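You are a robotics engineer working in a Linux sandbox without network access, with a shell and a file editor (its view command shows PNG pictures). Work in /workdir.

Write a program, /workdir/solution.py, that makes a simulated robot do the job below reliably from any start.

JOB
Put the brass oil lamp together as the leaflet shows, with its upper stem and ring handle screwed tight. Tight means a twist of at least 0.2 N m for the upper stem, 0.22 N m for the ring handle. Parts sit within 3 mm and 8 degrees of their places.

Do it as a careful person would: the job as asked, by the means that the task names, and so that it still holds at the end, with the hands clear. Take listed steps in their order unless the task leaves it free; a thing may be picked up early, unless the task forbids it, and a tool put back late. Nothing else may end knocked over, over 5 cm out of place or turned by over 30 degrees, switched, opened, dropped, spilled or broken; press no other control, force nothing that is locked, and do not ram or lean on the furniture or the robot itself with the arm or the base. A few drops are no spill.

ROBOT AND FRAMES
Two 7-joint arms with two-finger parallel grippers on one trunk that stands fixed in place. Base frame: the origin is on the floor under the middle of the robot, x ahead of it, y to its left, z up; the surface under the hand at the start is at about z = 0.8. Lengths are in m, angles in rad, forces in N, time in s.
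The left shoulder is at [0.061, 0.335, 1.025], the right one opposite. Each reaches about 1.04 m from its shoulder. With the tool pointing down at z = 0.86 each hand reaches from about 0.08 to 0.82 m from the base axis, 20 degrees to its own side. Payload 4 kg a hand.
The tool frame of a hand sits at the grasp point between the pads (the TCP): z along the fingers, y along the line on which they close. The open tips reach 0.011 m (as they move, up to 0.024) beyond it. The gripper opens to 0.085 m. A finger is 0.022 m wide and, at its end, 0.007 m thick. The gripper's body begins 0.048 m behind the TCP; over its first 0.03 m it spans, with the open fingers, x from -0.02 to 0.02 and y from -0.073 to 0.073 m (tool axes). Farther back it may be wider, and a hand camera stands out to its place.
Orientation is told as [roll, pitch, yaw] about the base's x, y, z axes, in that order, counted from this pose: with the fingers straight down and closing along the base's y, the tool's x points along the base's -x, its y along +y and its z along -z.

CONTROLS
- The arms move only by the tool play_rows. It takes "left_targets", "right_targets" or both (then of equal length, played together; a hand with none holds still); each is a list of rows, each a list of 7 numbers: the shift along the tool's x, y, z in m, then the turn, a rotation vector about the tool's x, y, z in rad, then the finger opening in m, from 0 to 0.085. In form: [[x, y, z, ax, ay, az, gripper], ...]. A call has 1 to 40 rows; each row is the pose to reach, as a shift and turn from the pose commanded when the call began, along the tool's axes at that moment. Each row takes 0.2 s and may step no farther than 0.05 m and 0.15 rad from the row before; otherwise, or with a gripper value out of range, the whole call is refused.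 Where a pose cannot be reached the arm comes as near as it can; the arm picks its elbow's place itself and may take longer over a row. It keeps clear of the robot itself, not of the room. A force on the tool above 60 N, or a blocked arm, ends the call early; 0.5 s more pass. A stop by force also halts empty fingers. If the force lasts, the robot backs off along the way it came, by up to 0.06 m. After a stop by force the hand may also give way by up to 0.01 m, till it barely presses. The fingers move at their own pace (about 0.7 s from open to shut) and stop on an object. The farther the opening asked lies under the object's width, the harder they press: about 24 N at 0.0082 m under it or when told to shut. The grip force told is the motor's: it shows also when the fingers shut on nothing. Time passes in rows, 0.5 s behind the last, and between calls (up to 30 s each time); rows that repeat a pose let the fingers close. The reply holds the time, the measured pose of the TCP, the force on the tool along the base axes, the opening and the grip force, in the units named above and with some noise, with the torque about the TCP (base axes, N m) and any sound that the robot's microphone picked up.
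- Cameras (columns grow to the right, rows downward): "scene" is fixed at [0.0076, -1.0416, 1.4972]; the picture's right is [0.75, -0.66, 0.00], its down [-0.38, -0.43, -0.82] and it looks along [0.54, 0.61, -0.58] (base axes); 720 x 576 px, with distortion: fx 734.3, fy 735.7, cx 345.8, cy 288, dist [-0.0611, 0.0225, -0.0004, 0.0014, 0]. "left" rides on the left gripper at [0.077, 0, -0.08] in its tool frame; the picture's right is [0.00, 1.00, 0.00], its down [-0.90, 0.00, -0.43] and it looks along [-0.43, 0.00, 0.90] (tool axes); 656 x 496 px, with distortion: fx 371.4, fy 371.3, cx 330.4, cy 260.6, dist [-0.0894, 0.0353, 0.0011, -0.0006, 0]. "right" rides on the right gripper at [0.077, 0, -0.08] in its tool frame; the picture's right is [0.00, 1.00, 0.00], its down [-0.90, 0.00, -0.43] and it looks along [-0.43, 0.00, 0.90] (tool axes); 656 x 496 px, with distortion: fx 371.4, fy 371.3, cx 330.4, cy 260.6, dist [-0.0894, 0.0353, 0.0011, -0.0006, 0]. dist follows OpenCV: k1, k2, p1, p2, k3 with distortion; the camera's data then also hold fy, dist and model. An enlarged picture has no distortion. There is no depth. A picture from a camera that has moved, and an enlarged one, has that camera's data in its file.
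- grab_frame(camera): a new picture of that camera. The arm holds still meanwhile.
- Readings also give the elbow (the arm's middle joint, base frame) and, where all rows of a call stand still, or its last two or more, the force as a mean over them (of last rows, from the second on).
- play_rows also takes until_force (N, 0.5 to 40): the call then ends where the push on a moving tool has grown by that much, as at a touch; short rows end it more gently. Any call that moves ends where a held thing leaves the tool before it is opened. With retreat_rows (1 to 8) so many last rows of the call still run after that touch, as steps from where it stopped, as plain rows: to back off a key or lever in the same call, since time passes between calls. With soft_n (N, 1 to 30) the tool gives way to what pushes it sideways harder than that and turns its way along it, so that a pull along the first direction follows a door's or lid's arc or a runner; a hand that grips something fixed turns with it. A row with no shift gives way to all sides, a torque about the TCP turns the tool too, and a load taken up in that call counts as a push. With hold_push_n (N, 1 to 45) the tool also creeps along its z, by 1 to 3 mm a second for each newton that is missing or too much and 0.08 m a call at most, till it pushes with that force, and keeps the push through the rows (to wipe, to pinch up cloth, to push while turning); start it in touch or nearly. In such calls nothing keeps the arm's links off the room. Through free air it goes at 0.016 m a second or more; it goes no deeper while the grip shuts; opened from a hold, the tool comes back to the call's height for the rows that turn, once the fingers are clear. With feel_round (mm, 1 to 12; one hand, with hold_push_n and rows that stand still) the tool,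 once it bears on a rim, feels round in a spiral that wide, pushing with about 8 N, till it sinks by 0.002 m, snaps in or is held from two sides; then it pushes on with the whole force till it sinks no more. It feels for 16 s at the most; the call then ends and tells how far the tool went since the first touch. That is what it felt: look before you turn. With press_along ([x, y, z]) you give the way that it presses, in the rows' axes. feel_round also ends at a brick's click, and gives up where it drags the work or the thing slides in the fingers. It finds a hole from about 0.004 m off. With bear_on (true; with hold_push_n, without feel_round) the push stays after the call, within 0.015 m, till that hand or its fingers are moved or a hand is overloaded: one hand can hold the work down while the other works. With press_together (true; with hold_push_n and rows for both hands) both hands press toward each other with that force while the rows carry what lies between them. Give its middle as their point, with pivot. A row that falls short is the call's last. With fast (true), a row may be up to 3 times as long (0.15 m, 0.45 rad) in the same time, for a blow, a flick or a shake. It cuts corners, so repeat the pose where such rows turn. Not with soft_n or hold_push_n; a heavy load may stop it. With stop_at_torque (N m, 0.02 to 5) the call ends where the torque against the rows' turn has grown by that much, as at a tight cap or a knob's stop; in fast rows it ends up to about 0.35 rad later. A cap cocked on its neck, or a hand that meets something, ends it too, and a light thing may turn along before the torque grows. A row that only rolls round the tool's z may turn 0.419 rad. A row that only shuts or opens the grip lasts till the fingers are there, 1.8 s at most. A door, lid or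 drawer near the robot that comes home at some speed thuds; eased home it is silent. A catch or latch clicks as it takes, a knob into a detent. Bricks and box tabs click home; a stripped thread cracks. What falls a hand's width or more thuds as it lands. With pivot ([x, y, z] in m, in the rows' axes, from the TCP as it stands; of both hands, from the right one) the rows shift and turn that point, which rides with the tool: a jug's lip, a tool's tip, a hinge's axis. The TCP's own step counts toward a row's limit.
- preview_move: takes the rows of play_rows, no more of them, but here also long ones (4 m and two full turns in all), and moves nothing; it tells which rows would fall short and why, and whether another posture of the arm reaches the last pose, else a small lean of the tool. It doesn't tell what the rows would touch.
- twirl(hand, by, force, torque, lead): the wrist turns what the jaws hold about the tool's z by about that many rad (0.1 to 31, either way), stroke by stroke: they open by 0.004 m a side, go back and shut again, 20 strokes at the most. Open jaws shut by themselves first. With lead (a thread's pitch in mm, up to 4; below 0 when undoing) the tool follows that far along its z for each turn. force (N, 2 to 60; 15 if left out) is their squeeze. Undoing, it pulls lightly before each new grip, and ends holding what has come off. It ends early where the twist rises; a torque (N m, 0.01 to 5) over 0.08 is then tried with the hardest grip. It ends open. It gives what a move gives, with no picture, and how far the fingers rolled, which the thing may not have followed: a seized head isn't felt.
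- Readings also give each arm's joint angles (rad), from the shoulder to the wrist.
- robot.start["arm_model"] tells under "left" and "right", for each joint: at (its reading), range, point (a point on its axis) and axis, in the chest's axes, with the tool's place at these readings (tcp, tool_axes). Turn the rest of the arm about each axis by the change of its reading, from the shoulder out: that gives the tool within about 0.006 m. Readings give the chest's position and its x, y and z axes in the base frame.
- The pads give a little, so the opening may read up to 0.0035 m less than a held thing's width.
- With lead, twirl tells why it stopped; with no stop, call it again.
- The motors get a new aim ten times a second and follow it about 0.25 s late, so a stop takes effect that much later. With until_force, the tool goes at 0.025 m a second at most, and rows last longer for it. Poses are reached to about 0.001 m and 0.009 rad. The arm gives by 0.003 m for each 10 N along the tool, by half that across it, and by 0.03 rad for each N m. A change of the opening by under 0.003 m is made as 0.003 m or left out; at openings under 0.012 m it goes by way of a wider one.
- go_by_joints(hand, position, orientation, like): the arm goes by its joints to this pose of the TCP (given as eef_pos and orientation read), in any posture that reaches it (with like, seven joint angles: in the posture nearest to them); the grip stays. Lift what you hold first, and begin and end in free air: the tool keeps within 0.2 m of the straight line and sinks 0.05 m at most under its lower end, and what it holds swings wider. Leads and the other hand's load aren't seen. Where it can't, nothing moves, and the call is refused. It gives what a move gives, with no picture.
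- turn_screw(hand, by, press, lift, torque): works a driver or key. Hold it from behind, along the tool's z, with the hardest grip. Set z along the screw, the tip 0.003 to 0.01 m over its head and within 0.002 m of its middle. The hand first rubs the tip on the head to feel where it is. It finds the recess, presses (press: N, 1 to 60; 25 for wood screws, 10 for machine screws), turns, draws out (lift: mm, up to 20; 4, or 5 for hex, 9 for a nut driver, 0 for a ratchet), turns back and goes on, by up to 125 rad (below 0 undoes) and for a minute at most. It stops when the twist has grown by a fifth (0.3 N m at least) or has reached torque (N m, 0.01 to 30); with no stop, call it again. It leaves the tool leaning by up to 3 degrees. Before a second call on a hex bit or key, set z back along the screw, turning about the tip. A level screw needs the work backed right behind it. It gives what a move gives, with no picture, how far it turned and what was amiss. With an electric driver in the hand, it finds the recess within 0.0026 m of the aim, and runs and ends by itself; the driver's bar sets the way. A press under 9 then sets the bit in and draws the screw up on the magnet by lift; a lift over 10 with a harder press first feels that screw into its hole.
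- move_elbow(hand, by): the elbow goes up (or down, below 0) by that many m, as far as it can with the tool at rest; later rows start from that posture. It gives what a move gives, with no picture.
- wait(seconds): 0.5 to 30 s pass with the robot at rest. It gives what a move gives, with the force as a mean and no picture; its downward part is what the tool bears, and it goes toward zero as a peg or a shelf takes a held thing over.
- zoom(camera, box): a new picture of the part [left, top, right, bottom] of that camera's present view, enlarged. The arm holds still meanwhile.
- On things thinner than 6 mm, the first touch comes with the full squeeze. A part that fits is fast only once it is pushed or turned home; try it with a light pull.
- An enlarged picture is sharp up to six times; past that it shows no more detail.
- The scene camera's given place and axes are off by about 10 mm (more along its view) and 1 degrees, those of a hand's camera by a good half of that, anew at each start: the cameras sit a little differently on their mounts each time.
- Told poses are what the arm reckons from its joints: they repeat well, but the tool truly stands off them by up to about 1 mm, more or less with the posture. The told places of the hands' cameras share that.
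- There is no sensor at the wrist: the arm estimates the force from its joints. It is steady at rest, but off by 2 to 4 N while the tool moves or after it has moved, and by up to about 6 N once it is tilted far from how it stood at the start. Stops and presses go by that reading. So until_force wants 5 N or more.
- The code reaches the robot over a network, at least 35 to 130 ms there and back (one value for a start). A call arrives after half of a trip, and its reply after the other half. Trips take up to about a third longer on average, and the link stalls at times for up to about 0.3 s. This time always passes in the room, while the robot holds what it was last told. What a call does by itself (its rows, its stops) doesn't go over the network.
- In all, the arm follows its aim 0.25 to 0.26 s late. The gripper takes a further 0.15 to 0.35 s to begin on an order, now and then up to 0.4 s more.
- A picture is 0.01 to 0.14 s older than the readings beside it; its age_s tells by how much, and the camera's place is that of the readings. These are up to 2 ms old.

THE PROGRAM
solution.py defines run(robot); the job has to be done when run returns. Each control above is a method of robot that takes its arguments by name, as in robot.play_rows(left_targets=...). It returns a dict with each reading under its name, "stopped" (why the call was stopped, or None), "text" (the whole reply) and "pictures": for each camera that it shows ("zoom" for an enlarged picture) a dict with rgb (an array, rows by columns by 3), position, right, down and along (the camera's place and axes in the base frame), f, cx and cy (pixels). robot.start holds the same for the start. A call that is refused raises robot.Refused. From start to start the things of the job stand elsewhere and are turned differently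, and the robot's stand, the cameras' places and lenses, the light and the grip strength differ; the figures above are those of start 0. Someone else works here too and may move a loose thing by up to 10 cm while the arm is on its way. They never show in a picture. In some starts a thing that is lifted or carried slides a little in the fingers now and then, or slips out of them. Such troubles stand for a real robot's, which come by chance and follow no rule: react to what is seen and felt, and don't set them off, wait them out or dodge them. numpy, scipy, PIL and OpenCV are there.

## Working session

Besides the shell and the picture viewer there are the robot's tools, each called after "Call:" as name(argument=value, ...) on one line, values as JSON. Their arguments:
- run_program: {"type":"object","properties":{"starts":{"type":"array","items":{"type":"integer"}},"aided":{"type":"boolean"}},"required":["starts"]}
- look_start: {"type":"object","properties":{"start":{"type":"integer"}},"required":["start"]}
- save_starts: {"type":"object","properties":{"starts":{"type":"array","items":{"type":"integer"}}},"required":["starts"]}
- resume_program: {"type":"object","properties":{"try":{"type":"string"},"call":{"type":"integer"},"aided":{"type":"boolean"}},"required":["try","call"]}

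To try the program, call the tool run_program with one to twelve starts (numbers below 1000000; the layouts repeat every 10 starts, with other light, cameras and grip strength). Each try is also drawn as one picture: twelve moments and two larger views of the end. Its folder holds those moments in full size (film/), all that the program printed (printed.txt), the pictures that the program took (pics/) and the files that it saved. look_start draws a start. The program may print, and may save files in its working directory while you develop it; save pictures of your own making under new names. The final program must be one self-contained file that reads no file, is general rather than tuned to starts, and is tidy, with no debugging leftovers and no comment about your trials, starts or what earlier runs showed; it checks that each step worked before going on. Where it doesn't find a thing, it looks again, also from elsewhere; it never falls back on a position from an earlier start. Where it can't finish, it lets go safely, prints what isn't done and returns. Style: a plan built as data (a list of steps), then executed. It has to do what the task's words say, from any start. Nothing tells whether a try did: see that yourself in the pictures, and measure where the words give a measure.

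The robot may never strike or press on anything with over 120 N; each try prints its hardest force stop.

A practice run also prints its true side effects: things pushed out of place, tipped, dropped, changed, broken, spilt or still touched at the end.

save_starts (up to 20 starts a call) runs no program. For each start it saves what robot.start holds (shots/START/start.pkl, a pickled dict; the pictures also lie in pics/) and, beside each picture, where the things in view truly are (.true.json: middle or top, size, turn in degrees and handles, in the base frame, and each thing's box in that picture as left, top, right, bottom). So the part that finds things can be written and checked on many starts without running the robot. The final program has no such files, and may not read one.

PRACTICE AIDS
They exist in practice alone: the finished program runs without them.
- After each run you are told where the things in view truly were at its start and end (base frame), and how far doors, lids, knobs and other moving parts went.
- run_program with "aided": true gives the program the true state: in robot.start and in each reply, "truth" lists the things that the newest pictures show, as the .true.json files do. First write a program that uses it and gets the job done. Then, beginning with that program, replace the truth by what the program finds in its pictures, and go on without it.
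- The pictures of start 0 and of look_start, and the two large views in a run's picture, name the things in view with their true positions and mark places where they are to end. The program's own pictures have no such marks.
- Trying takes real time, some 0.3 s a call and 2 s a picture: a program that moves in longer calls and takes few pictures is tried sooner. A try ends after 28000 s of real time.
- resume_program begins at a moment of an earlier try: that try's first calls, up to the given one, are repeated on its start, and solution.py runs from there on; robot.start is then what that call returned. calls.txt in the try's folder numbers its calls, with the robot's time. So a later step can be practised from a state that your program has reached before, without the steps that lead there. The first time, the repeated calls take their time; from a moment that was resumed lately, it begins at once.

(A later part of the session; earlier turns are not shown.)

```bash
cd /workdir && cp -r src tmp/src_backup_072 2>/dev/null; ls tmp | grep backup | tail -3; cat tmp/all.sh; cat src/p_steps.py
```

```text
src_backup_051
src_backup_070
src_backup_072
#!/bin/bash
cd /workdir; export OMP_NUM_THREADS=1 OPENBLAS_NUM_THREADS=1
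(python3 -m tmp.sim ${1:-01234} $3 > tmp/a.txt 2>&1 & python3 -m tmp.sim ${2:-56789} $3 > tmp/b.txt 2>&1; wait); cat tmp/a.txt tmp/b.txt


# ---------------------------------------------------------------- the steps

TRIMS = np.array([0, 7, 14, 21]) * MM
MEETINGS = np.array([(-0.02, 0.0, 0.36), (-0.02, 0.12, 0.3), (0.0, 0.16, 0.2)])
FOOT_SLIDE = 0.07  # the heavy foot may sink this far in the fingers
BAR_LEAD = 4 * DEG  # tightening the ring handle draws the bar round by about this much


def best_transfer(bench, arms, thing, holds, goals, best=None):
    """The best way for either arm to take a thing to one of these goals, if it is better than the one given."""
    for arm in sorted(arms.values(), key=lambda arm: -SIDE[arm.hand] * thing.middle[1]):
        best = plan_transfer(bench, arm, thing, holds, goals, best.cost - 0.3 if best else np.inf) or best
    note("plan", thing.kind.name, len(holds.turns), len(goals), describe(best))  # dev
    return best


def put_away(bench, arm):
    """Puts down what an arm holds: where it came from or at a free place."""
    for goal in itertools.chain([Goal(arm.origin[None], 0.035)], table_goals(bench, arm.load)):
        stance = stance_with_load(bench, arm, goal)
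        if stance:
            return set_down(bench, arm, stance)
    raise Trouble(f"there is no place to put down the {arm.load.kind.name}")


def set_aside(bench, arms, thing, trim=0.0):
    """Moves a thing to a free place, as upright as one grip can get it, and looks how it lies; tells whether there was a way."""
    goals, roomier = list(table_goals(bench, thing)), bench.trimmed(thing.middle, trim)
    transfer = best_transfer(roomier, arms, thing, edge_grasps() if thing.kind is SHADE else grasps(thing.kind, rough=True), goals)
    if thing.kind is not SHADE and (not transfer or transfer.place.part[2, 2] < 0.9):
        transfer = best_transfer(roomier, arms, thing, pinches(thing, 40 if trim else 12), goals, transfer)
    if transfer:
        pick(bench, transfer)
        set_down(bench, transfer.arm, transfer.place)
        find_again(bench, arms, thing)
    return bool(transfer)


def plan_relay(bench, arms, shade, goal):
    """The best way for one hand to hold up a shade by its tab and for the other to take it on to a goal, or None."""
    by_tab, relays = edge_grasps()[edge_grasps().widths < 20 * MM], []
    for giver, meeting in itertools.product(arms.values(), MEETINGS):
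        side = SIDE[giver.hand]
        poses = pose(rot(45 * DEG * side * EX), bench.spot + meeting * (1, side, 1)) @ YAWS
        first = plan_transfer(bench, giver, shade, by_tab, [Goal(poses, 0.0, lambda tools: 2 + 2 * side * tools[..., 1, 2])])
        if first:
            crowded = bench.with_clutter(np.r_[bench.clutter, Space.of_arm(giver, first.place.q_above, -0.01)])
            second = plan_transfer(crowded, giver.other, Thing(SHADE, first.place.part), grasps(SHADE), [goal])
            note("relay", meeting, describe(first), "||", describe(second))  # dev
            relays += [(first, replace(second, thing=shade))] if second else []
    return min(relays, key=lambda relay: relay[0].cost + relay[1].cost, default=None)


def hand_over(bench, first, second):
    pick(bench, first)
    carry(bench, first.arm, first.place)
    first.arm.stance = first.place
    pick(bench, second)


def take(bench, arms, kind, goal):
    """Gets a part into a hand that can put it at a goal; gives that arm and its stance.

    Where no grip serves, the part is first laid down more handily, or its neighbours are moved away.
    A shade that has fallen flat cannot be stood up, so it is handed over.
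    """
    for arm in (arm for arm in arms.values() if arm.load):
        stance = arm.load.kind is kind and stance_with_load(bench, arm, goal)
        if stance:
            return arm, stance
        put_away(bench, arm)
    for _ in range(4):
        things = sorted((thing for thing in bench.loose if thing.kind is kind), key=lambda thing: -thing.middle[2])
        if not things:
            raise Trouble(f"the {kind.name} is not to be seen")
        for thing in things:
            transfer = best_transfer(bench, arms, thing, grasps(kind), [goal])
            if transfer:
                pick(bench, transfer)
                return transfer.arm, transfer.place
        relay = kind is SHADE and plan_relay(bench, arms, things[0], goal)
        if relay:
            hand_over(bench, *relay)
            return relay[1].arm, relay[1].place
        away = {other: reach_of(other, things[0].middle) for other in bench.loose if other.kind not in (kind, FOOT, SHADE)}
        neighbours = sorted((other for other in away if away[other] < 0.09), key=away.get)
        if not any(set_aside(bench, arms, thing, trim) for trim in TRIMS for thing in things + neighbours):
            break
    raise Trouble(f"there is no way to bring the {kind.name} to its place")


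def stand(bench, arms, step):
    """Stands the foot where a hand can come straight down on the finished lamp."""
    foot = bench.part(FOOT)
    bench.spot = lamp_spot(bench, arms)
    note("spot", bench.spot / MM, foot.T[:3, 3] / MM, bench.edge)  # dev
    for arm in arms.values():
        choose_rest(bench, arm, bench.spot)
    for thing in bench.loose:
        if thing is not foot and reach_of(thing, bench.spot) < FOOT_ROOM and not set_aside(bench, arms, thing):
            raise Trouble(f"the {thing.kind.name} cannot be moved out of the foot's way")
    if np.linalg.norm(foot.T[:3, 3] - bench.spot) > 5 * MM:
        set_down(bench, *take(bench, arms, FOOT, Goal(shifted(YAWS, bench.spot), FOOT_SLIDE)))
    foot.T = pose(p=foot.T[:3, 3])
    check_seats(bench, arms, [foot])
    return foot


def seats(bench, step):
    """The poses in which a step's part may end."""
    host = bench.part(step.host)
    turns = look_alikes(SHADE) if step.kind is SHADE else YAWS
    if step.kind is BAR:
        turns = spin(heading(bench.part(FONT).T) + BAR_LEAD - heading(host.T)) @ look_alikes(FONT)
    return host.T @ shifted(turns, np.array(step.seat) * MM)


def nearest_seat(bench, step, T):
    poses = seats(bench, step)
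    return poses[np.argmax((poses[:, :3, :3] * T[:3, :3]).sum((1, 2)))]


def insert(bench, arm, stance, step):
    """Takes aim with the part that is held over its seat and slides it in; where it meets the rim, it aims a little aside.

    The hand moves sideways only after a first look has shown that the part hangs clear.
    """
    thing, depth, misses = arm.load, step.depth * MM, 0
    for look in range(9):
        mouth = nearest_seat(bench, step, stance.part)[:3, 3] + depth * UP
        if look:
            arm.line(showing_pose(bench, arm, mouth))
        change = sight(bench, arm, bench.part(step.host), mouth)
        if change is None:
            break
        if departure(stance.part, thing, stance.tool @ arm.hold) > 5 * MM:
            raise Trouble(f"the {thing.kind.name} has slid in the fingers")
        if look and change < 2.5 * MM:
            aside = 0.8 * MM * np.sqrt(misses) * rot(2.4 * misses * UP) @ EX
            if slide_in(arm, stance, shifted(nearest_seat(bench, step, stance.part), aside) @ inv(arm.hold), depth, step.short * MM):
                return
            withdraw(arm)
            misses += 1
    withdraw(arm)
    put_away(bench, arm)
    raise Trouble(f"the {thing.kind.name} could not be brought into its seat")


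def shade_hand(bench):
    return "left" if sum(thing.T[1, 3] for thing in bench.things if thing.kind is SHADE) > 0 else "right"


def far_slot_first(bench, T):
    """The look-alike of the bar's pose that has its second slot away from the shades' side, where either hand can fill it."""
    return T if T[1, 0] * SIDE[shade_hand(bench)] > 0 else T @ spin(np.pi)


def slot_reach(bench, arms, bars):
    """For each pose of the bar, a cost for how awkwardly the arm on the shades' side gets to its two slots."""
    arm = arms[shade_hand(bench)]
    tools = tool_pose([[(x, 0, 0.095)] for x in (SLOT_RADIUS, -SLOT_RADIUS)], np.array([90, -90]) * DEG, 30 * DEG)
    costs = arm.chain.postures((bars[:, None, None] @ tools).reshape(-1, 4, 4))[1].reshape(len(bars), 2, -1).min(2)
    note("slots", arm.hand, costs.ravel(), [heading(T) / DEG for T in bars])  # dev
    return 2 * np.minimum(costs, 3).sum(1)


def mount(bench, arms, step):
    """Slides a part over its rod or into its socket and lets it settle."""
    poses = seats(bench, step)
    later = slot_reach(bench, arms, poses) if step.kind is BAR else 0.0
    arm, stance = take(bench, arms, step.kind, Goal(poses, (step.depth + 14) * MM, lambda tools: poor_sight(tools) + later))
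    thing = arm.load
    come_down(bench, arm, stance)
    with contextlib.suppress(Slip):
        insert(bench, arm, stance, step)
    seat = nearest_seat(bench, step, stance.part)
    thing.T, thing.host, thing.lost = far_slot_first(bench, seat) if step.kind is BAR else seat, bench.part(step.host), False
    let_go(arm)
    bench.done[step] = thing
    check_seats(bench, arms, [thing])
    return thing


def winding_stance(bench, arms, thing, thread):
    """The arm that best comes straight down on a threaded part while the other braces the lamp, and its stance."""
    hold, goal, options = pose(TOOL_DOWN, thread.height * MM * UP), Goal(thing.T @ look_alikes(thing.kind), 0.0), []
    for arm in arms.values():
        stance = Stances(bench, arm, thing, goal, hold[None], [thread.span * MM]).best(0)
        if stance:
            brace = bracing(bench, arm.other, thread.brace, stance.tool)
            note("screw", arm.hand, stance.cost, stance.q_back, "brace", brace and brace.cost)  # dev
            options.append((stance.cost + (0.5 * brace.cost if brace else 4), arm, stance))
    if not options:
        raise Trouble(f"no hand can come down on the {thing.kind.name}")
    return min(options, key=lambda option: option[0])[1:]


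def screw(bench, arms, step):
    """Screws a part that stands on its thread tight; the bar under the ring handle is kept in line meanwhile."""
    thing, thread = bench.part(step.kind), step.thread
    arm, stance = winding_stance(bench, arms, thing, thread)
    reach_round(bench, arm, thing, stance, [arm, arm.other], 2 * MM)
    start, seat = arm.T, apply(thing.host.T, np.array(step.seat) * MM)
    winder = Winder(arm, thing, thread, seat)
    try:
        if thread.first_stroke and not thing.wound:
            winder.start_on()
        if hold_still(bench, arm.other, thread.brace) and thing.kind is RING:
            winder.ease()
            line_up_bar(bench, arm.other)
        tight = winder.wind_home()
    finally:
        turned = spin(heading(arm.T @ inv(start)) if thing.kind.turns else 0.0)
        thing.T = shifted(pose(thing.T[:3, :3]) @ turned, seat + PITCH * max(winder.turns_left, 0) * UP)
    withdraw(arm.other)
    withdraw(arm)
    if not tight:
        raise Trouble(f"the {thing.kind.name} does not get tight")
    check_seats(bench, arms, [thing])
    if thing.kind is RING and abs(bar_skew(bench)) > 7 * DEG:
        raise Trouble("the bar is out of line")
    thing.kind is RING and note("skew", bar_skew(bench) / DEG)  # dev
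    return thing


def finish(bench, arms, step):
    """Takes the hands away and checks the parts that nothing holds down."""
    for arm in arms.values():
        get_ready(bench, arm)
    check_seats(bench, arms, [thing for thing in bench.things if thing.kind in (WICK, BAR, RING, SHADE)])


@dataclass(eq=False)
class Step:
    """One thing to do. Lengths are in mm.

    seat: where the part ends in its host's frame; depth: how far it slides to get there; short: how high over it the fingers open.
    """
    action: callable
    kind: Kind = None
    host: Kind = None
    seat: tuple = None
    depth: float = 0.0
    short: float = 2.0
    thread: Thread = None

    def __str__(self):
        return self.action.__name__ + (f" the {self.kind.name}" if self.kind else "")


BY_A_CUP = Brace(FONT, [((58, 0, 29), 18, side) for side in range(-40, 41, 10)])
BY_A_SLOT = Brace(BAR, [((58, 0, 8), 24.4, 0), ((58, 12, 8), 10.6, 90), ((58, -12, 8), 10.6, -90)])

PLAN = [
    Step(stand, FOOT),
    Step(mount, BALUSTER, FOOT, (0, 0, 28), 144),
    Step(mount, PAN, FOOT, (0, 0, 66), 106),
    Step(mount, BEAD, FOOT, (0, 0, 82), 90),
    Step(mount, FONT, FOOT, (0, 0, 100), 72),
    *[Step(mount, WICK, FONT, (x, y, 27.6), 12.4) for x, y in ((58, 0), (-58, 0), (0, 58), (0, -58))],
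    Step(mount, LID, FOOT, (0, 0, 140), 32),
    Step(mount, STEM, FOOT, (0, 0, 165), 7, short=-1),
    Step(screw, STEM, seat=(0, 0, 160), thread=Thread(26, 26, 32, 0.4, least_twist=0.2, most_twist=0.42, brace=BY_A_CUP, first_stroke=6.9)),
    Step(mount, BAR, STEM, (0, 0, 40), 36),
    Step(mount, COLLAR, STEM, (0, 0, 54.2), 21.8),
    Step(mount, RING, STEM, (0, 0, 71.5), 4.5, short=-2.5),
    Step(screw, RING, seat=(0, 0, 66.2), thread=Thread(6.4, 36, 50, 0.08, least_twist=0.22, most_twist=0.38, brace=BY_A_SLOT)),
    *[Step(mount, SHADE, BAR, (x, 0, 3.2), 12.8) for x in (58, -58)],
    Step(finish),
]
```

```bash
cd /workdir && cat src/n_handle.py
```

```text
# ---------------------------------------------------------------- measuring parts in the hand and on the lamp

SWELL = 0.3 * MM
IN_HAND = (1.5 * MM, 0.6 * MM, 1.5 * MM, 0.015, 0.1, 0.015)
SEATED = (1.5 * MM, 1.5 * MM, 1.5 * MM, 0.04, 0.04, 0.05)
SLIDES = np.array([pose(rot(EY * turn), (x, 0, z)) for x, z, turn in itertools.product((-7 * MM, 0, 7 * MM), (0, 8 * MM), (-0.25, 0, 0.25))])


def standing(thing, shift=2.5 * MM, rise=1 * MM):
    """A guess at a thing that can only have shifted and turned on its spot."""
    return Guess(*thing.body, (shift, shift, rise, 1e-4, 1e-4, 0.1 if thing.kind.turns else 1e-4), swell=SWELL)


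def twists(thing):
    """Poses to which a standing thing may have been turned."""
    turns = np.arange(0.15, np.pi / thing.kind.turns, 0.15) if thing.kind.turns else ()
    return [thing.T @ spin(side * turn) for turn in turns for side in (1, -1)]


def fit_again(guess, starts, views, others, drifts):
    """The guess, or one fitted from another of these starts that the pictures bear out clearly better."""
    best = guess
    for T in starts if guess.support < 0.5 else ():
        other = replace(guess, T=T)
        fit([other], views, others, (5, 3, 1.5, 0.8), drifts)
        best = other if other.support > max(best.support, guess.support + 0.08) and other.shown.sum() > 0.5 * guess.shown.sum() else best
    return best


def departure(before, thing, after):
    """How far a thing's surface has gone from one pose to another, at the most."""
    points = thing.kind.shape.cloud(6 * MM)
    if not thing.kind.turns:
        after = after @ spin(-heading(inv(before) @ after))
    return np.linalg.norm(apply(after, points) - apply(before, points), axis=1).max()


def line_up(bench, arm, held, views):
    """Slides the lamp and the second camera to where two views show its larger parts; a thin rod alone is easily mistaken."""
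    parts = [part for part in bench.things if part not in bench.loose and part.kind in (FOOT, PAN, FONT, LID, STEM, BAR)]
    guesses = [standing(part, 0.6 * MM, 0.7 * MM) for part in parts]
    others = [*bench.bodies([arm.load, *parts]), arm.body, arm.other.body]
    _, drift, slid = fit([held, *guesses], views, others, (5, 3, 1.5, 0.8), (0.0, 2 * MM), 2 * MM)
    note("line up", slid / MM, drift / MM, [guess.support for guess in guesses])  # dev
    if any(guess.clear for guess in guesses):
        bench.slide_lamp(slid)
        views[1].T = shifted(views[1].T, -drift)


def sight(bench, arm, host, mouth):
    """Measures with both cameras how the held thing sits in the fingers and where its host stands.

    Gives the larger change, or None if the pictures don't show the thing.
    """
    thing, stood = arm.load, host.T
    views = [zoom_on(eye, np.r_[thing.corners, mouth + 0.012 * np.r_[np.eye(3), -np.eye(3)]], 4 * MM) for eye in (arm, arm.other)]
    [keep(v, "sight", kind=thing.kind.name, T=thing.T, tool=arm.T, host=host.kind.name, H=host.T, others=[(t.kind.name, t.T) for t in bench.things if t not in (thing, host)]) for v in views]  # dev
    held, drifts = Guess(*thing.body, IN_HAND, arm.T, SWELL), (0.0, 1.5 * MM)
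    if host.kind is not FONT:
        line_up(bench, arm, held, views)
    lamp, others = standing(host, 1 * MM, 0.7 * MM), [*bench.bodies([thing, host]), arm.body, arm.other.body]
    fit([held, lamp], views, others, (4, 2.5, 1.5, 0.8, 0.5), drifts)
    if min(held.support, lamp.support) < 0.5:
        note("poor sight", held.borne / held.shown, lamp.borne / lamp.shown)  # dev
        held = fit_again(held, arm.T @ SLIDES @ arm.hold, views, [*others, host.body], drifts)
        lamp = fit_again(lamp, twists(host), views, [*others, (held.shape, held.T)], drifts)
        fit([held, lamp], views, others, (2.5, 1.5, 0.8, 0.5), drifts)
    D = inv(arm.T) @ held.T @ inv(thing.T) @ arm.T  # dev
    note("sight", thing.kind.name, held.borne / held.shown, D[:3, 3] / MM, rotvec(D[:3, :3]) / DEG, "lamp", lamp.borne / lamp.shown, (lamp.shown / MM).round(), (lamp.T - host.T)[:3, 3] / MM, heading(lamp.T @ inv(host.T)) / DEG)  # dev
    if lamp.shown.sum() > 30 * MM and lamp.support < 0.3:
        withdraw(arm)
        check_seats(bench, {eye.hand: eye for eye in (arm, arm.other)}, [host])
        raise Trouble(f"the {host.kind.name} is not where it was")
    if not held.clear:
        return None
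    stands = lamp.T if lamp.clear else host.T
    change = max(departure(thing.T, thing, held.T), departure(stood, host, stands))
    arm.hold, thing.T = inv(arm.T) @ held.T, held.T
    bench.slide_lamp((stands - host.T)[:3, 3])
    bench.move(host, stands)
    return change


def astray(bench, arms, things, views):
    """Measures the lamp in these views; gives the things that they don't show in their seats, with how much they show of each."""
    hosts, hands = [thing.host for thing in things], [arm.body for arm in arms.values()]
    shown = [thing for thing in dict.fromkeys([*bench.done.values(), *things]) if thing in things or (thing and thing in hosts)]
    bearers = [thing for thing in shown if thing in hosts or thing.kind in (FOOT, FONT, BAR)]

    def fitted():
        guesses = {thing: standing(thing, 0.4 * MM) if thing in bearers else Guess(*thing.body, SEATED, swell=SWELL) for thing in shown}
        slid = fit(list(guesses.values()), views, bench.bodies(shown) + hands, (4, 2.5, 1.5, 0.8), 1.5 * MM, 2.5 * MM)[-1]
        note("slid", slid / MM)  # dev
        bench.slide_lamp(slid * any(guesses[thing].clear for thing in bearers))
        return guesses

    guesses = fitted()
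    for thing in bearers:
        guess = fit_again(guesses[thing], twists(thing), views, bench.bodies([thing]) + hands, 1.5 * MM)
        if guess.clear and departure(thing.T, thing, guess.T) > 3 * MM:
            note("shoved", thing.kind.name, (guess.T - thing.T)[:3, 3] / MM, heading(guess.T @ inv(thing.T)) / DEG)  # dev
            bench.move(thing, guess.T)
            guesses = fitted()
    [keep(v, "check", others=[(t.kind.name, t.T) for t in bench.things], fitted=[(t.kind.name, g.T) for t, g in guesses.items()]) for v in views]  # dev
    doubtful = {}
    for thing, guess in guesses.items():
        off = apply(guess.T, thing.kind.shape.middle) - thing.middle
        note("check", thing.kind.name, guess.borne / guess.shown, (guess.shown / MM).round(), off / MM, rotvec(guess.T[:3, :3] @ thing.T[:3, :3].T) / DEG)  # dev
        if guess.clear and thing in bearers:
            bench.move(thing, guess.T)
        if thing in things and not (guess.clear and (thing in bearers or np.linalg.norm(off[:2]) < 4 * MM) and abs(off[2]) < 2.8 * MM):
            doubtful[thing] = guess.shown.max()
    return doubtful


def check_seats(bench, arms, needed):
    """Checks that these parts sit on the lamp, and so do the loosely held ones in sight; looks closer where in doubt."""
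    things = [thing for thing in bench.things if thing in needed or (thing.host and thing.kind in (WICK, BAR, SHADE))]
    views = [zoom_on(arm, np.concatenate([thing.corners for thing in things]), 15 * MM) for arm in arms.values()]
    sites = {thing: Site(thing.middle, thing.kind.shape.radius + 0.025, [thing.kind])
             for thing, shown in astray(bench, arms, things, views).items() if thing in needed or shown > 45 * MM}
    examine(bench, arms, list(sites.values()))
    for thing, site in sites.items():
        thing.lost = not site.views or bool(astray(bench, arms, [thing], site.views))
    lost = [thing.kind.name for thing in sites if thing.lost]
    if lost:
        raise Trouble(f"not in its seat: {', '.join(lost)}")


# ---------------------------------------------------------------- taking and putting down

SINKING = 26 * MM  # how far a part may slide down in the fingers and still be held


def creep(arm, goal, pace, force):
    """Goes straight to a pose by so much a row; tells whether a touch stopped it."""
    return arm.line(goal, pace, until_force=force)


def withdraw(arm):
    """Draws a hand straight out of a tight place: upward with its load, or else open and the way it came."""
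    stance, arm.stance = arm.stance, None
    if stance and arm.load:
        arm.line(shifted(arm.T, (stance.above - arm.T)[2, 3] * UP), 0.008)
    elif stance:
        arm.fingers(stance.opening)
        arm.line(shifted(arm.T, (stance.back - stance.tool)[:3, 3]), 0.012)


def reach_round(bench, arm, thing, stance, eyes, rise):
    """Brings the open fingers round a thing, after a last look at it."""
    if not arm.other.stance:
        make_way(bench, arm.other)
    arm.fingers(stance.opening)
    travel(bench, arm, stance.q_back)
    arm.line(stance.back)
    guess, views = standing(thing, rise=rise), [zoom_on(eye, thing.corners) for eye in eyes]
    [keep(v, "close", kind=thing.kind.name, T=thing.T) for v in views]  # dev
    guess.slack = (*guess.slack[:5], 0.1 if thing.kind.turns or thing.T[2, 2] < 0.99 else 1e-4)
    fit([guess], views, bench.bodies([thing]) + fingers_in(views[0]), (4, 2.5, 1.5, 0.8), (0.0, 1.5 * MM)[:len(views)])
    change, moved = guess.T @ inv(thing.T), departure(thing.T, thing, guess.T)
    note("pick", thing.kind.name, arm.hand, guess.borne / guess.shown, (guess.shown / MM).round(), (apply(change, thing.middle) - thing.middle) / MM, heading(change) / DEG)  # dev
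    if guess.clear:
        bench.move(thing, guess.T)
    elif thing.host:
        check_seats(bench, {eye.hand: eye for eye in eyes}, [thing])
    else:
        thing.lost = True
    if not guess.clear or moved > 6 * MM:
        raise Trouble(f"the {thing.kind.name} is not where it was")
    arm.line(change @ stance.back)
    arm.stance = stance
    if creep(arm, change @ stance.tool, 5 * MM, 12):
        thing.lost = not thing.host
        raise Trouble(f"the fingers met something on the way to the {thing.kind.name}")


def put_straight_down(bench, arm):
    """Lowers what an arm holds till it touches something, and lets go."""
    start = arm.T
    creep(arm, shifted(start, (bench.table - arm.load.corners[:, 2].min()) * UP), 3 * MM, 7)
    arm.load = None
    arm.fingers(arm.gap + 10 * MM)
    arm.line(shifted(arm.T, (start - arm.T)[:3, 3]))


def pick(bench, transfer):
    arm, thing, stance = transfer.arm, transfer.thing, transfer.pick
    bench.tried.append((thing.kind, arm.hand, transfer.hold))
    reach_round(bench, arm, thing, stance, [arm], 0.2 * MM)
    arm.fingers(0)
    note("gripped", arm.gap / MM, transfer.width / MM, arm.read("finger_force"))  # dev
    if abs(arm.gap - transfer.width) > 4.5 * MM:
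        thing.lost = True
        raise Trouble(f"the fingers missed the {thing.kind.name}")
    arm.load, arm.hold = thing, inv(stance.tool) @ stance.part
    arm.origin, gap = arm.T @ arm.hold, arm.gap
    if arm.other.load is thing:
        arm.origin = arm.other.origin
        let_go(arm.other)
    withdraw(arm)
    if abs(arm.gap - gap) > 1.8 * MM:
        thing.lost = True
        put_straight_down(bench, arm)
        raise Trouble(f"the {thing.kind.name} has slid in the fingers")


def let_go(arm):
    arm.load = None
    withdraw(arm)


def glide(bench, arm, goal):
    """Carries a heavy load to a pose slowly and level, so that it does not swing; tells whether there was such a way."""
    space = Space(bench, arm)
    for rise in (0.0, 0.03, 0.06):
        corners = [arm.T, shifted(arm.T, ((goal - arm.T)[2, 3] + rise) * UP), shifted(goal, rise * UP), goal]
        tools = np.concatenate([between(a, b, 6 * MM, 0.04) for a, b in zip(corners, corners[1:])])
        path = arm.chain.follow(arm.q, tools)
        if path is not None and np.isfinite(arm.chain.strain(path)).all() and space.room(path).min() > 6 * MM:
            note("glide", rise)  # dev
            arm.rows(tools)
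            return True
    return False


def carry(bench, arm, stance):
    make_way(bench, arm.other)
    if not (arm.load.kind is FOOT and glide(bench, arm, stance.above)):
        travel(bench, arm, stance.q_above)
        arm.line(stance.above)


def come_down(bench, arm, stance):
    """Carries a part to the lamp, the last of the way straight down and by touch, since it may have sunk in the fingers."""
    higher = shifted(stance.above, SINKING * UP)
    path = arm.chain.follow(stance.q_above, between(stance.above, higher, 0.015))
    reached = path is not None and np.isfinite(arm.chain.strain(path)).all()
    start = replace(stance, above=higher, q_above=path[-1]) if reached else stance
    note("come down", reached)  # dev
    carry(bench, arm, start)
    arm.stance = start
    creep(arm, stance.above, 5 * MM, 7)


def set_down(bench, arm, stance):
    """Carries the held thing to a place on the table, lowers it till it rests there and lets go."""
    carry(bench, arm, stance)
    arm.stance = stance
    creep(arm, shifted(stance.part @ inv(arm.hold), -1 * MM * UP), 2 * MM, 7)
    arm.load.T = stance.part
    let_go(arm)


def stance_with_load(bench, arm, goal):
    """The best way to put down at a goal what an arm holds, as it holds it; or None."""
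    return Stances(bench, arm, arm.load, goal, inv(arm.hold)[None], [arm.gap]).best(0)


# ---------------------------------------------------------------- sliding a part into its seat

def poor_sight(tools):
    """A cost for tool poses whose camera looks upward, or along the line on which the other hand's camera looks."""
    along = tools[..., :3, :3] @ unit(-CAMERA[:3, 3])
    return ramp(np.abs(along[..., 1]), 0.65, 0.9) + 0.6 * ramp(along[..., 2], -0.1, 0.3)


def showing_pose(bench, arm, mouth):
    """The nearest free pose beside the present one at which the held thing does not hide mouth from the hand's camera."""
    own = np.r_[apply(arm.hold, arm.load.kind.shape.cloud(3 * MM)), finger_shape(round(arm.gap / MM)).cloud(3 * MM)]
    ways = spin(np.arange(12) * np.pi / 6)[:, :3, 0]
    space = Space(bench, arm)
    for T in shifted(arm.T, np.concatenate([[np.zeros(3)], *(ways * r for r in np.arange(0.01, 0.09, 0.006))])):
        local = apply(inv(T), mouth) - CAMERA[:3, 3]
        if angle_between(own - CAMERA[:3, 3], local).min() * np.linalg.norm(local) > 11 * MM:
            path = arm.chain.follow(arm.q, between(arm.T, T, 0.015))
            if path is not None and space.room(path).min() > 5 * MM:
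                return T
    return arm.T


def feel_for_mouth(arm):
    """Has a part that bears on the rim of its seat feel round for the way in; tells whether it sank."""
    height = arm.T[2, 3]
    arm.play(np.zeros((2, 6)), hold_push_n=5, feel_round=3, press_along=(-arm.T[2, :3]).tolist())
    note("felt", (arm.T[2, 3] - height) / MM)  # dev
    return arm.T[2, 3] < height - 2 * MM


def slide_in(arm, stance, tool, depth, short):
    """Lowers the held part by depth towards the tool pose at which it is seated, stopping short of it; tells whether it went in."""
    arm.line(shifted(tool, (depth + 10 * MM) * UP), 0.01)
    arm.stance = stance
    arm.line(shifted(tool, (depth + 4 * MM) * UP), 2 * MM)
    note("over", (arm.T - tool)[:3, 3] / MM - (0, 0, depth / MM + 4))  # dev
    touched = creep(arm, shifted(tool, max(depth - 8 * MM, short) * UP), 1 * MM, 6)
    note("entry", touched, (arm.T - tool)[:3, 3] / MM - (0, 0, depth / MM))  # dev
    if touched and arm.load.kind is SHADE:
        keep(arm.other.zoom(arm.load.T[:3, 3], 0.03), "watch")  # dev
        touched = not feel_for_mouth(arm)
        tool = shifted(tool, (arm.T - tool)[:3, 3] * (1, 1, 0))
    if not touched and (arm.T - tool)[2, 3] > short + 1 * MM:
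        touched = creep(arm, shifted(tool, short * UP), 3 * MM if depth > 20 * MM else 1 * MM, 10)
        note("slide", touched, (arm.T - tool)[:3, 3] / MM)  # dev
    keep(arm.other.zoom(arm.load.middle, 0.04), "watch")  # dev
    height = (arm.T - tool)[2, 3]
    return height < short + 4 * MM and not (touched and height > depth - 4 * MM)


# ---------------------------------------------------------------- screwing

PITCH, THREAD_TURNS, WRIST_RANGE = 1.25 * MM, 4.0, 5.98


@dataclass
class Brace:
    """How the free hand holds the lamp from the side.

    grips: (place in mm, width in mm, heading from which the hand comes in degrees).
    """
    kind: Kind
    grips: list


@dataclass
class Thread:
    """How a part is screwed. Lengths are in mm, twists in N m.

    width: what the pads hold; span: what the open fingers turn round; height: the TCP's over the part's underside;
    pace: the roll in each row while the part runs free; first_stroke: the roll with which it is started in one go.
    """
    width: float
    span: float
    height: float
    pace: float
    least_twist: float
    most_twist: float
    brace: Brace
    first_stroke: float = 0.0


class Winder:
    """A hand that stands over a threaded part with its open fingers round it, and follows it down to its seat."""

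    def __init__(self, arm, thing, thread, seat):
        self.arm, self.thing, self.thread = arm, thing, thread
        self.axis, self.lowest = arm.T[:2, 3], seat[2] + thread.height * MM

    @property
    def turns_left(self):
        return THREAD_TURNS - self.thing.wound

    def roll_back(self, angle):
        """Rolls the open hand back and brings it over the part's middle again."""
        self.arm.roll(-angle, 0.4)
        self.arm.line(pose(self.arm.T[:3, :3], (*self.axis, self.lowest + PITCH * max(self.turns_left, 0))))

    def twist(self, grip, by, pace, limit):
        """Grips, rolls clockwise (or back, if by is below 0) and opens again; tells whether a twist of limit stopped the roll."""
        arm = self.arm
        arm.fingers(grip)
        if abs(arm.gap - self.thread.width * MM) > 4.5 * MM:
            raise Trouble("the fingers have lost the part that they turn")
        start, left = arm.T, arm.roll_left
        stopped = arm.roll(by, pace, stop_at_torque=limit)
        turned = left - arm.roll_left
        turned += wrap(heading(start @ inv(arm.T)) - turned)
        self.thing.wound += turned / (2 * np.pi)
        if abs(turned - np.pi) < 0.75:
            self.axis = (start + arm.T)[:2, 3] / 2
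        moment, gap, force, z = arm.read("moment")[2], arm.gap, arm.read("finger_force"), arm.T[2, 3]  # dev
        arm.fingers(arm.stance.opening)
        note("wring", by, limit, stopped, turned, "twist", moment - arm.read("moment")[2], self.axis / MM, (z - self.lowest) / MM, "wound", self.thing.wound, gap / MM, force)  # dev
        spy(arm)  # dev
        return stopped

    def stroke(self, grip, by, pace, limit):
        """Twists as far as the wrist lets it, after rolling back if need be."""
        if self.arm.roll_left < min(by + 0.4, np.pi - 0.3):
            self.roll_back(np.pi)
        return self.twist(grip, min(by, self.arm.roll_left - 0.35), pace, limit)

    def start_on(self):
        """Gives the first turn without letting go: till the thread has taken, a fresh touch can shake the wick holders out."""
        arm, longest = self.arm, self.thread.first_stroke
        for _ in range(3):
            if arm.roll_left < WRIST_RANGE - 0.1:
                self.roll_back(WRIST_RANGE - arm.roll_left)
        by = next((by for by in longest - np.arange(5) * 0.15 if arm.can_roll(by)), arm.roll_left - 0.35)
        note("left", arm.roll_left, by)  # dev
        self.twist(0.0, by, self.thread.pace, 1.0)

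    def ease(self):
        """Undoes the part by a quarter turn if it has been wound home before."""
        if self.turns_left < 0.3:
            self.thing.wound = THREAD_TURNS
            self.stroke(0.0, -np.pi / 2, 0.04, 2 * self.thread.most_twist)

    def holds(self, twist):
        """Gives a short turn with the hardest grip; tells whether the part stood up to this twist."""
        return self.stroke(0.0, 0.6, 0.03, twist)

    def tighten(self):
        """Turns a seated part as tight as the pads can without harm; tells whether that is well over what is needed."""
        enough, most = self.thread.least_twist + 0.05, self.thread.most_twist
        return self.holds(enough) and (self.holds(most) or (self.turns_left < -0.15 and self.holds(enough)))

    def wind_home(self):
        """Turns the part by half turns with a light grip till it seats, then tightens it; tells whether it got tight.

        The arm's estimate of the twist wanders, so a stop counts only near the thread's end or if it comes again and again.
        """
        thread, stalls = self.thread, 0
        for _ in range(24):
            before = self.turns_left
            stopped = self.stroke((thread.width - 3) * MM, np.pi, thread.pace, thread.least_twist + 0.05)
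            stalls = stalls + 1 if before - self.turns_left < 0.05 else 0
            if (self.turns_left < (0.2 if stopped else -0.1) or stalls > 2) and self.tighten():
                return True
        return False


def bracing(bench, arm, brace, winding):
    """The best stance in which an arm can brace the lamp clear of a hand that rolls at the pose winding, or None."""
    thing, rows = bench.part(brace.kind), []
    for (place, width, side), tilt in itertools.product(brace.grips, (-45, -60, -75, 70, 80, 90, 100)):
        tips = tool_pose(np.multiply(place, MM), side * DEG + np.pi * (tilt > 0), tilt * DEG)
        rows.append((tips @ pose(p=(6 * MM - fingertip(width * MM)) * UP), width * MM, abs(abs(tilt) - 90) / 90 + abs(side) / 300))
    holds = Holds(*map(np.array, zip(*rows)), look_alikes(thing.kind)).fitting(thing.kind)
    swept = np.concatenate([apply(winding @ turn, hand_corners(0.055)) for turn in spin(np.arange(72) * 5 * DEG)])
    holds = holds[hand_room(thing.T @ holds.poses, 0.04, swept) > 8 * MM]
    stances = Stances(bench, arm, thing, Goal(thing.T @ holds.turns, 0.0), holds.poses, holds.widths + 3 * MM)
    found = [replace(stance, cost=stance.cost + cost) for n, cost in enumerate(holds.costs) if (stance := stances.best(n))]
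    return min(found, key=lambda stance: stance.cost, default=None)


def hold_still(bench, arm, brace):
    """Has a hand hold a part of the lamp so that it neither rattles nor turns along; tells whether there was a way to."""
    stance = bracing(bench, arm, brace, arm.other.T)
    note("steady", stance and (stance.cost, stance.tool[:3, 2], stance.tool[2, 0], stance.opening))  # dev
    if stance:
        reach_round(bench, arm, bench.part(brace.kind), stance, [arm], 0.2 * MM)
        arm.fingers(0)
        note("braced", arm.gap / MM, arm.read("finger_force"), arm.read("force"))  # dev
    return bool(stance)


def bar_skew(bench):
    """By how much the bar is turned from the nearest two of the font's arms."""
    return wrap(4 * heading(bench.part(BAR).T @ inv(bench.part(FONT).T))) / 4


def line_up_bar(bench, arm):
    """Has the hand that holds the bar turn it in line with the font's arms."""
    bar, start = bench.part(BAR), arm.T
    note("skew", bar_skew(bench) / DEG)  # dev
    turns = spin(np.linspace(0, -bar_skew(bench), 2 + int(abs(bar_skew(bench)) / 0.03))[1:])
    arm.rows(bar.T @ turns @ inv(bar.T) @ start, until_force=8)
    bench.move(bar, bar.T @ spin(heading(arm.T @ inv(start))))
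```

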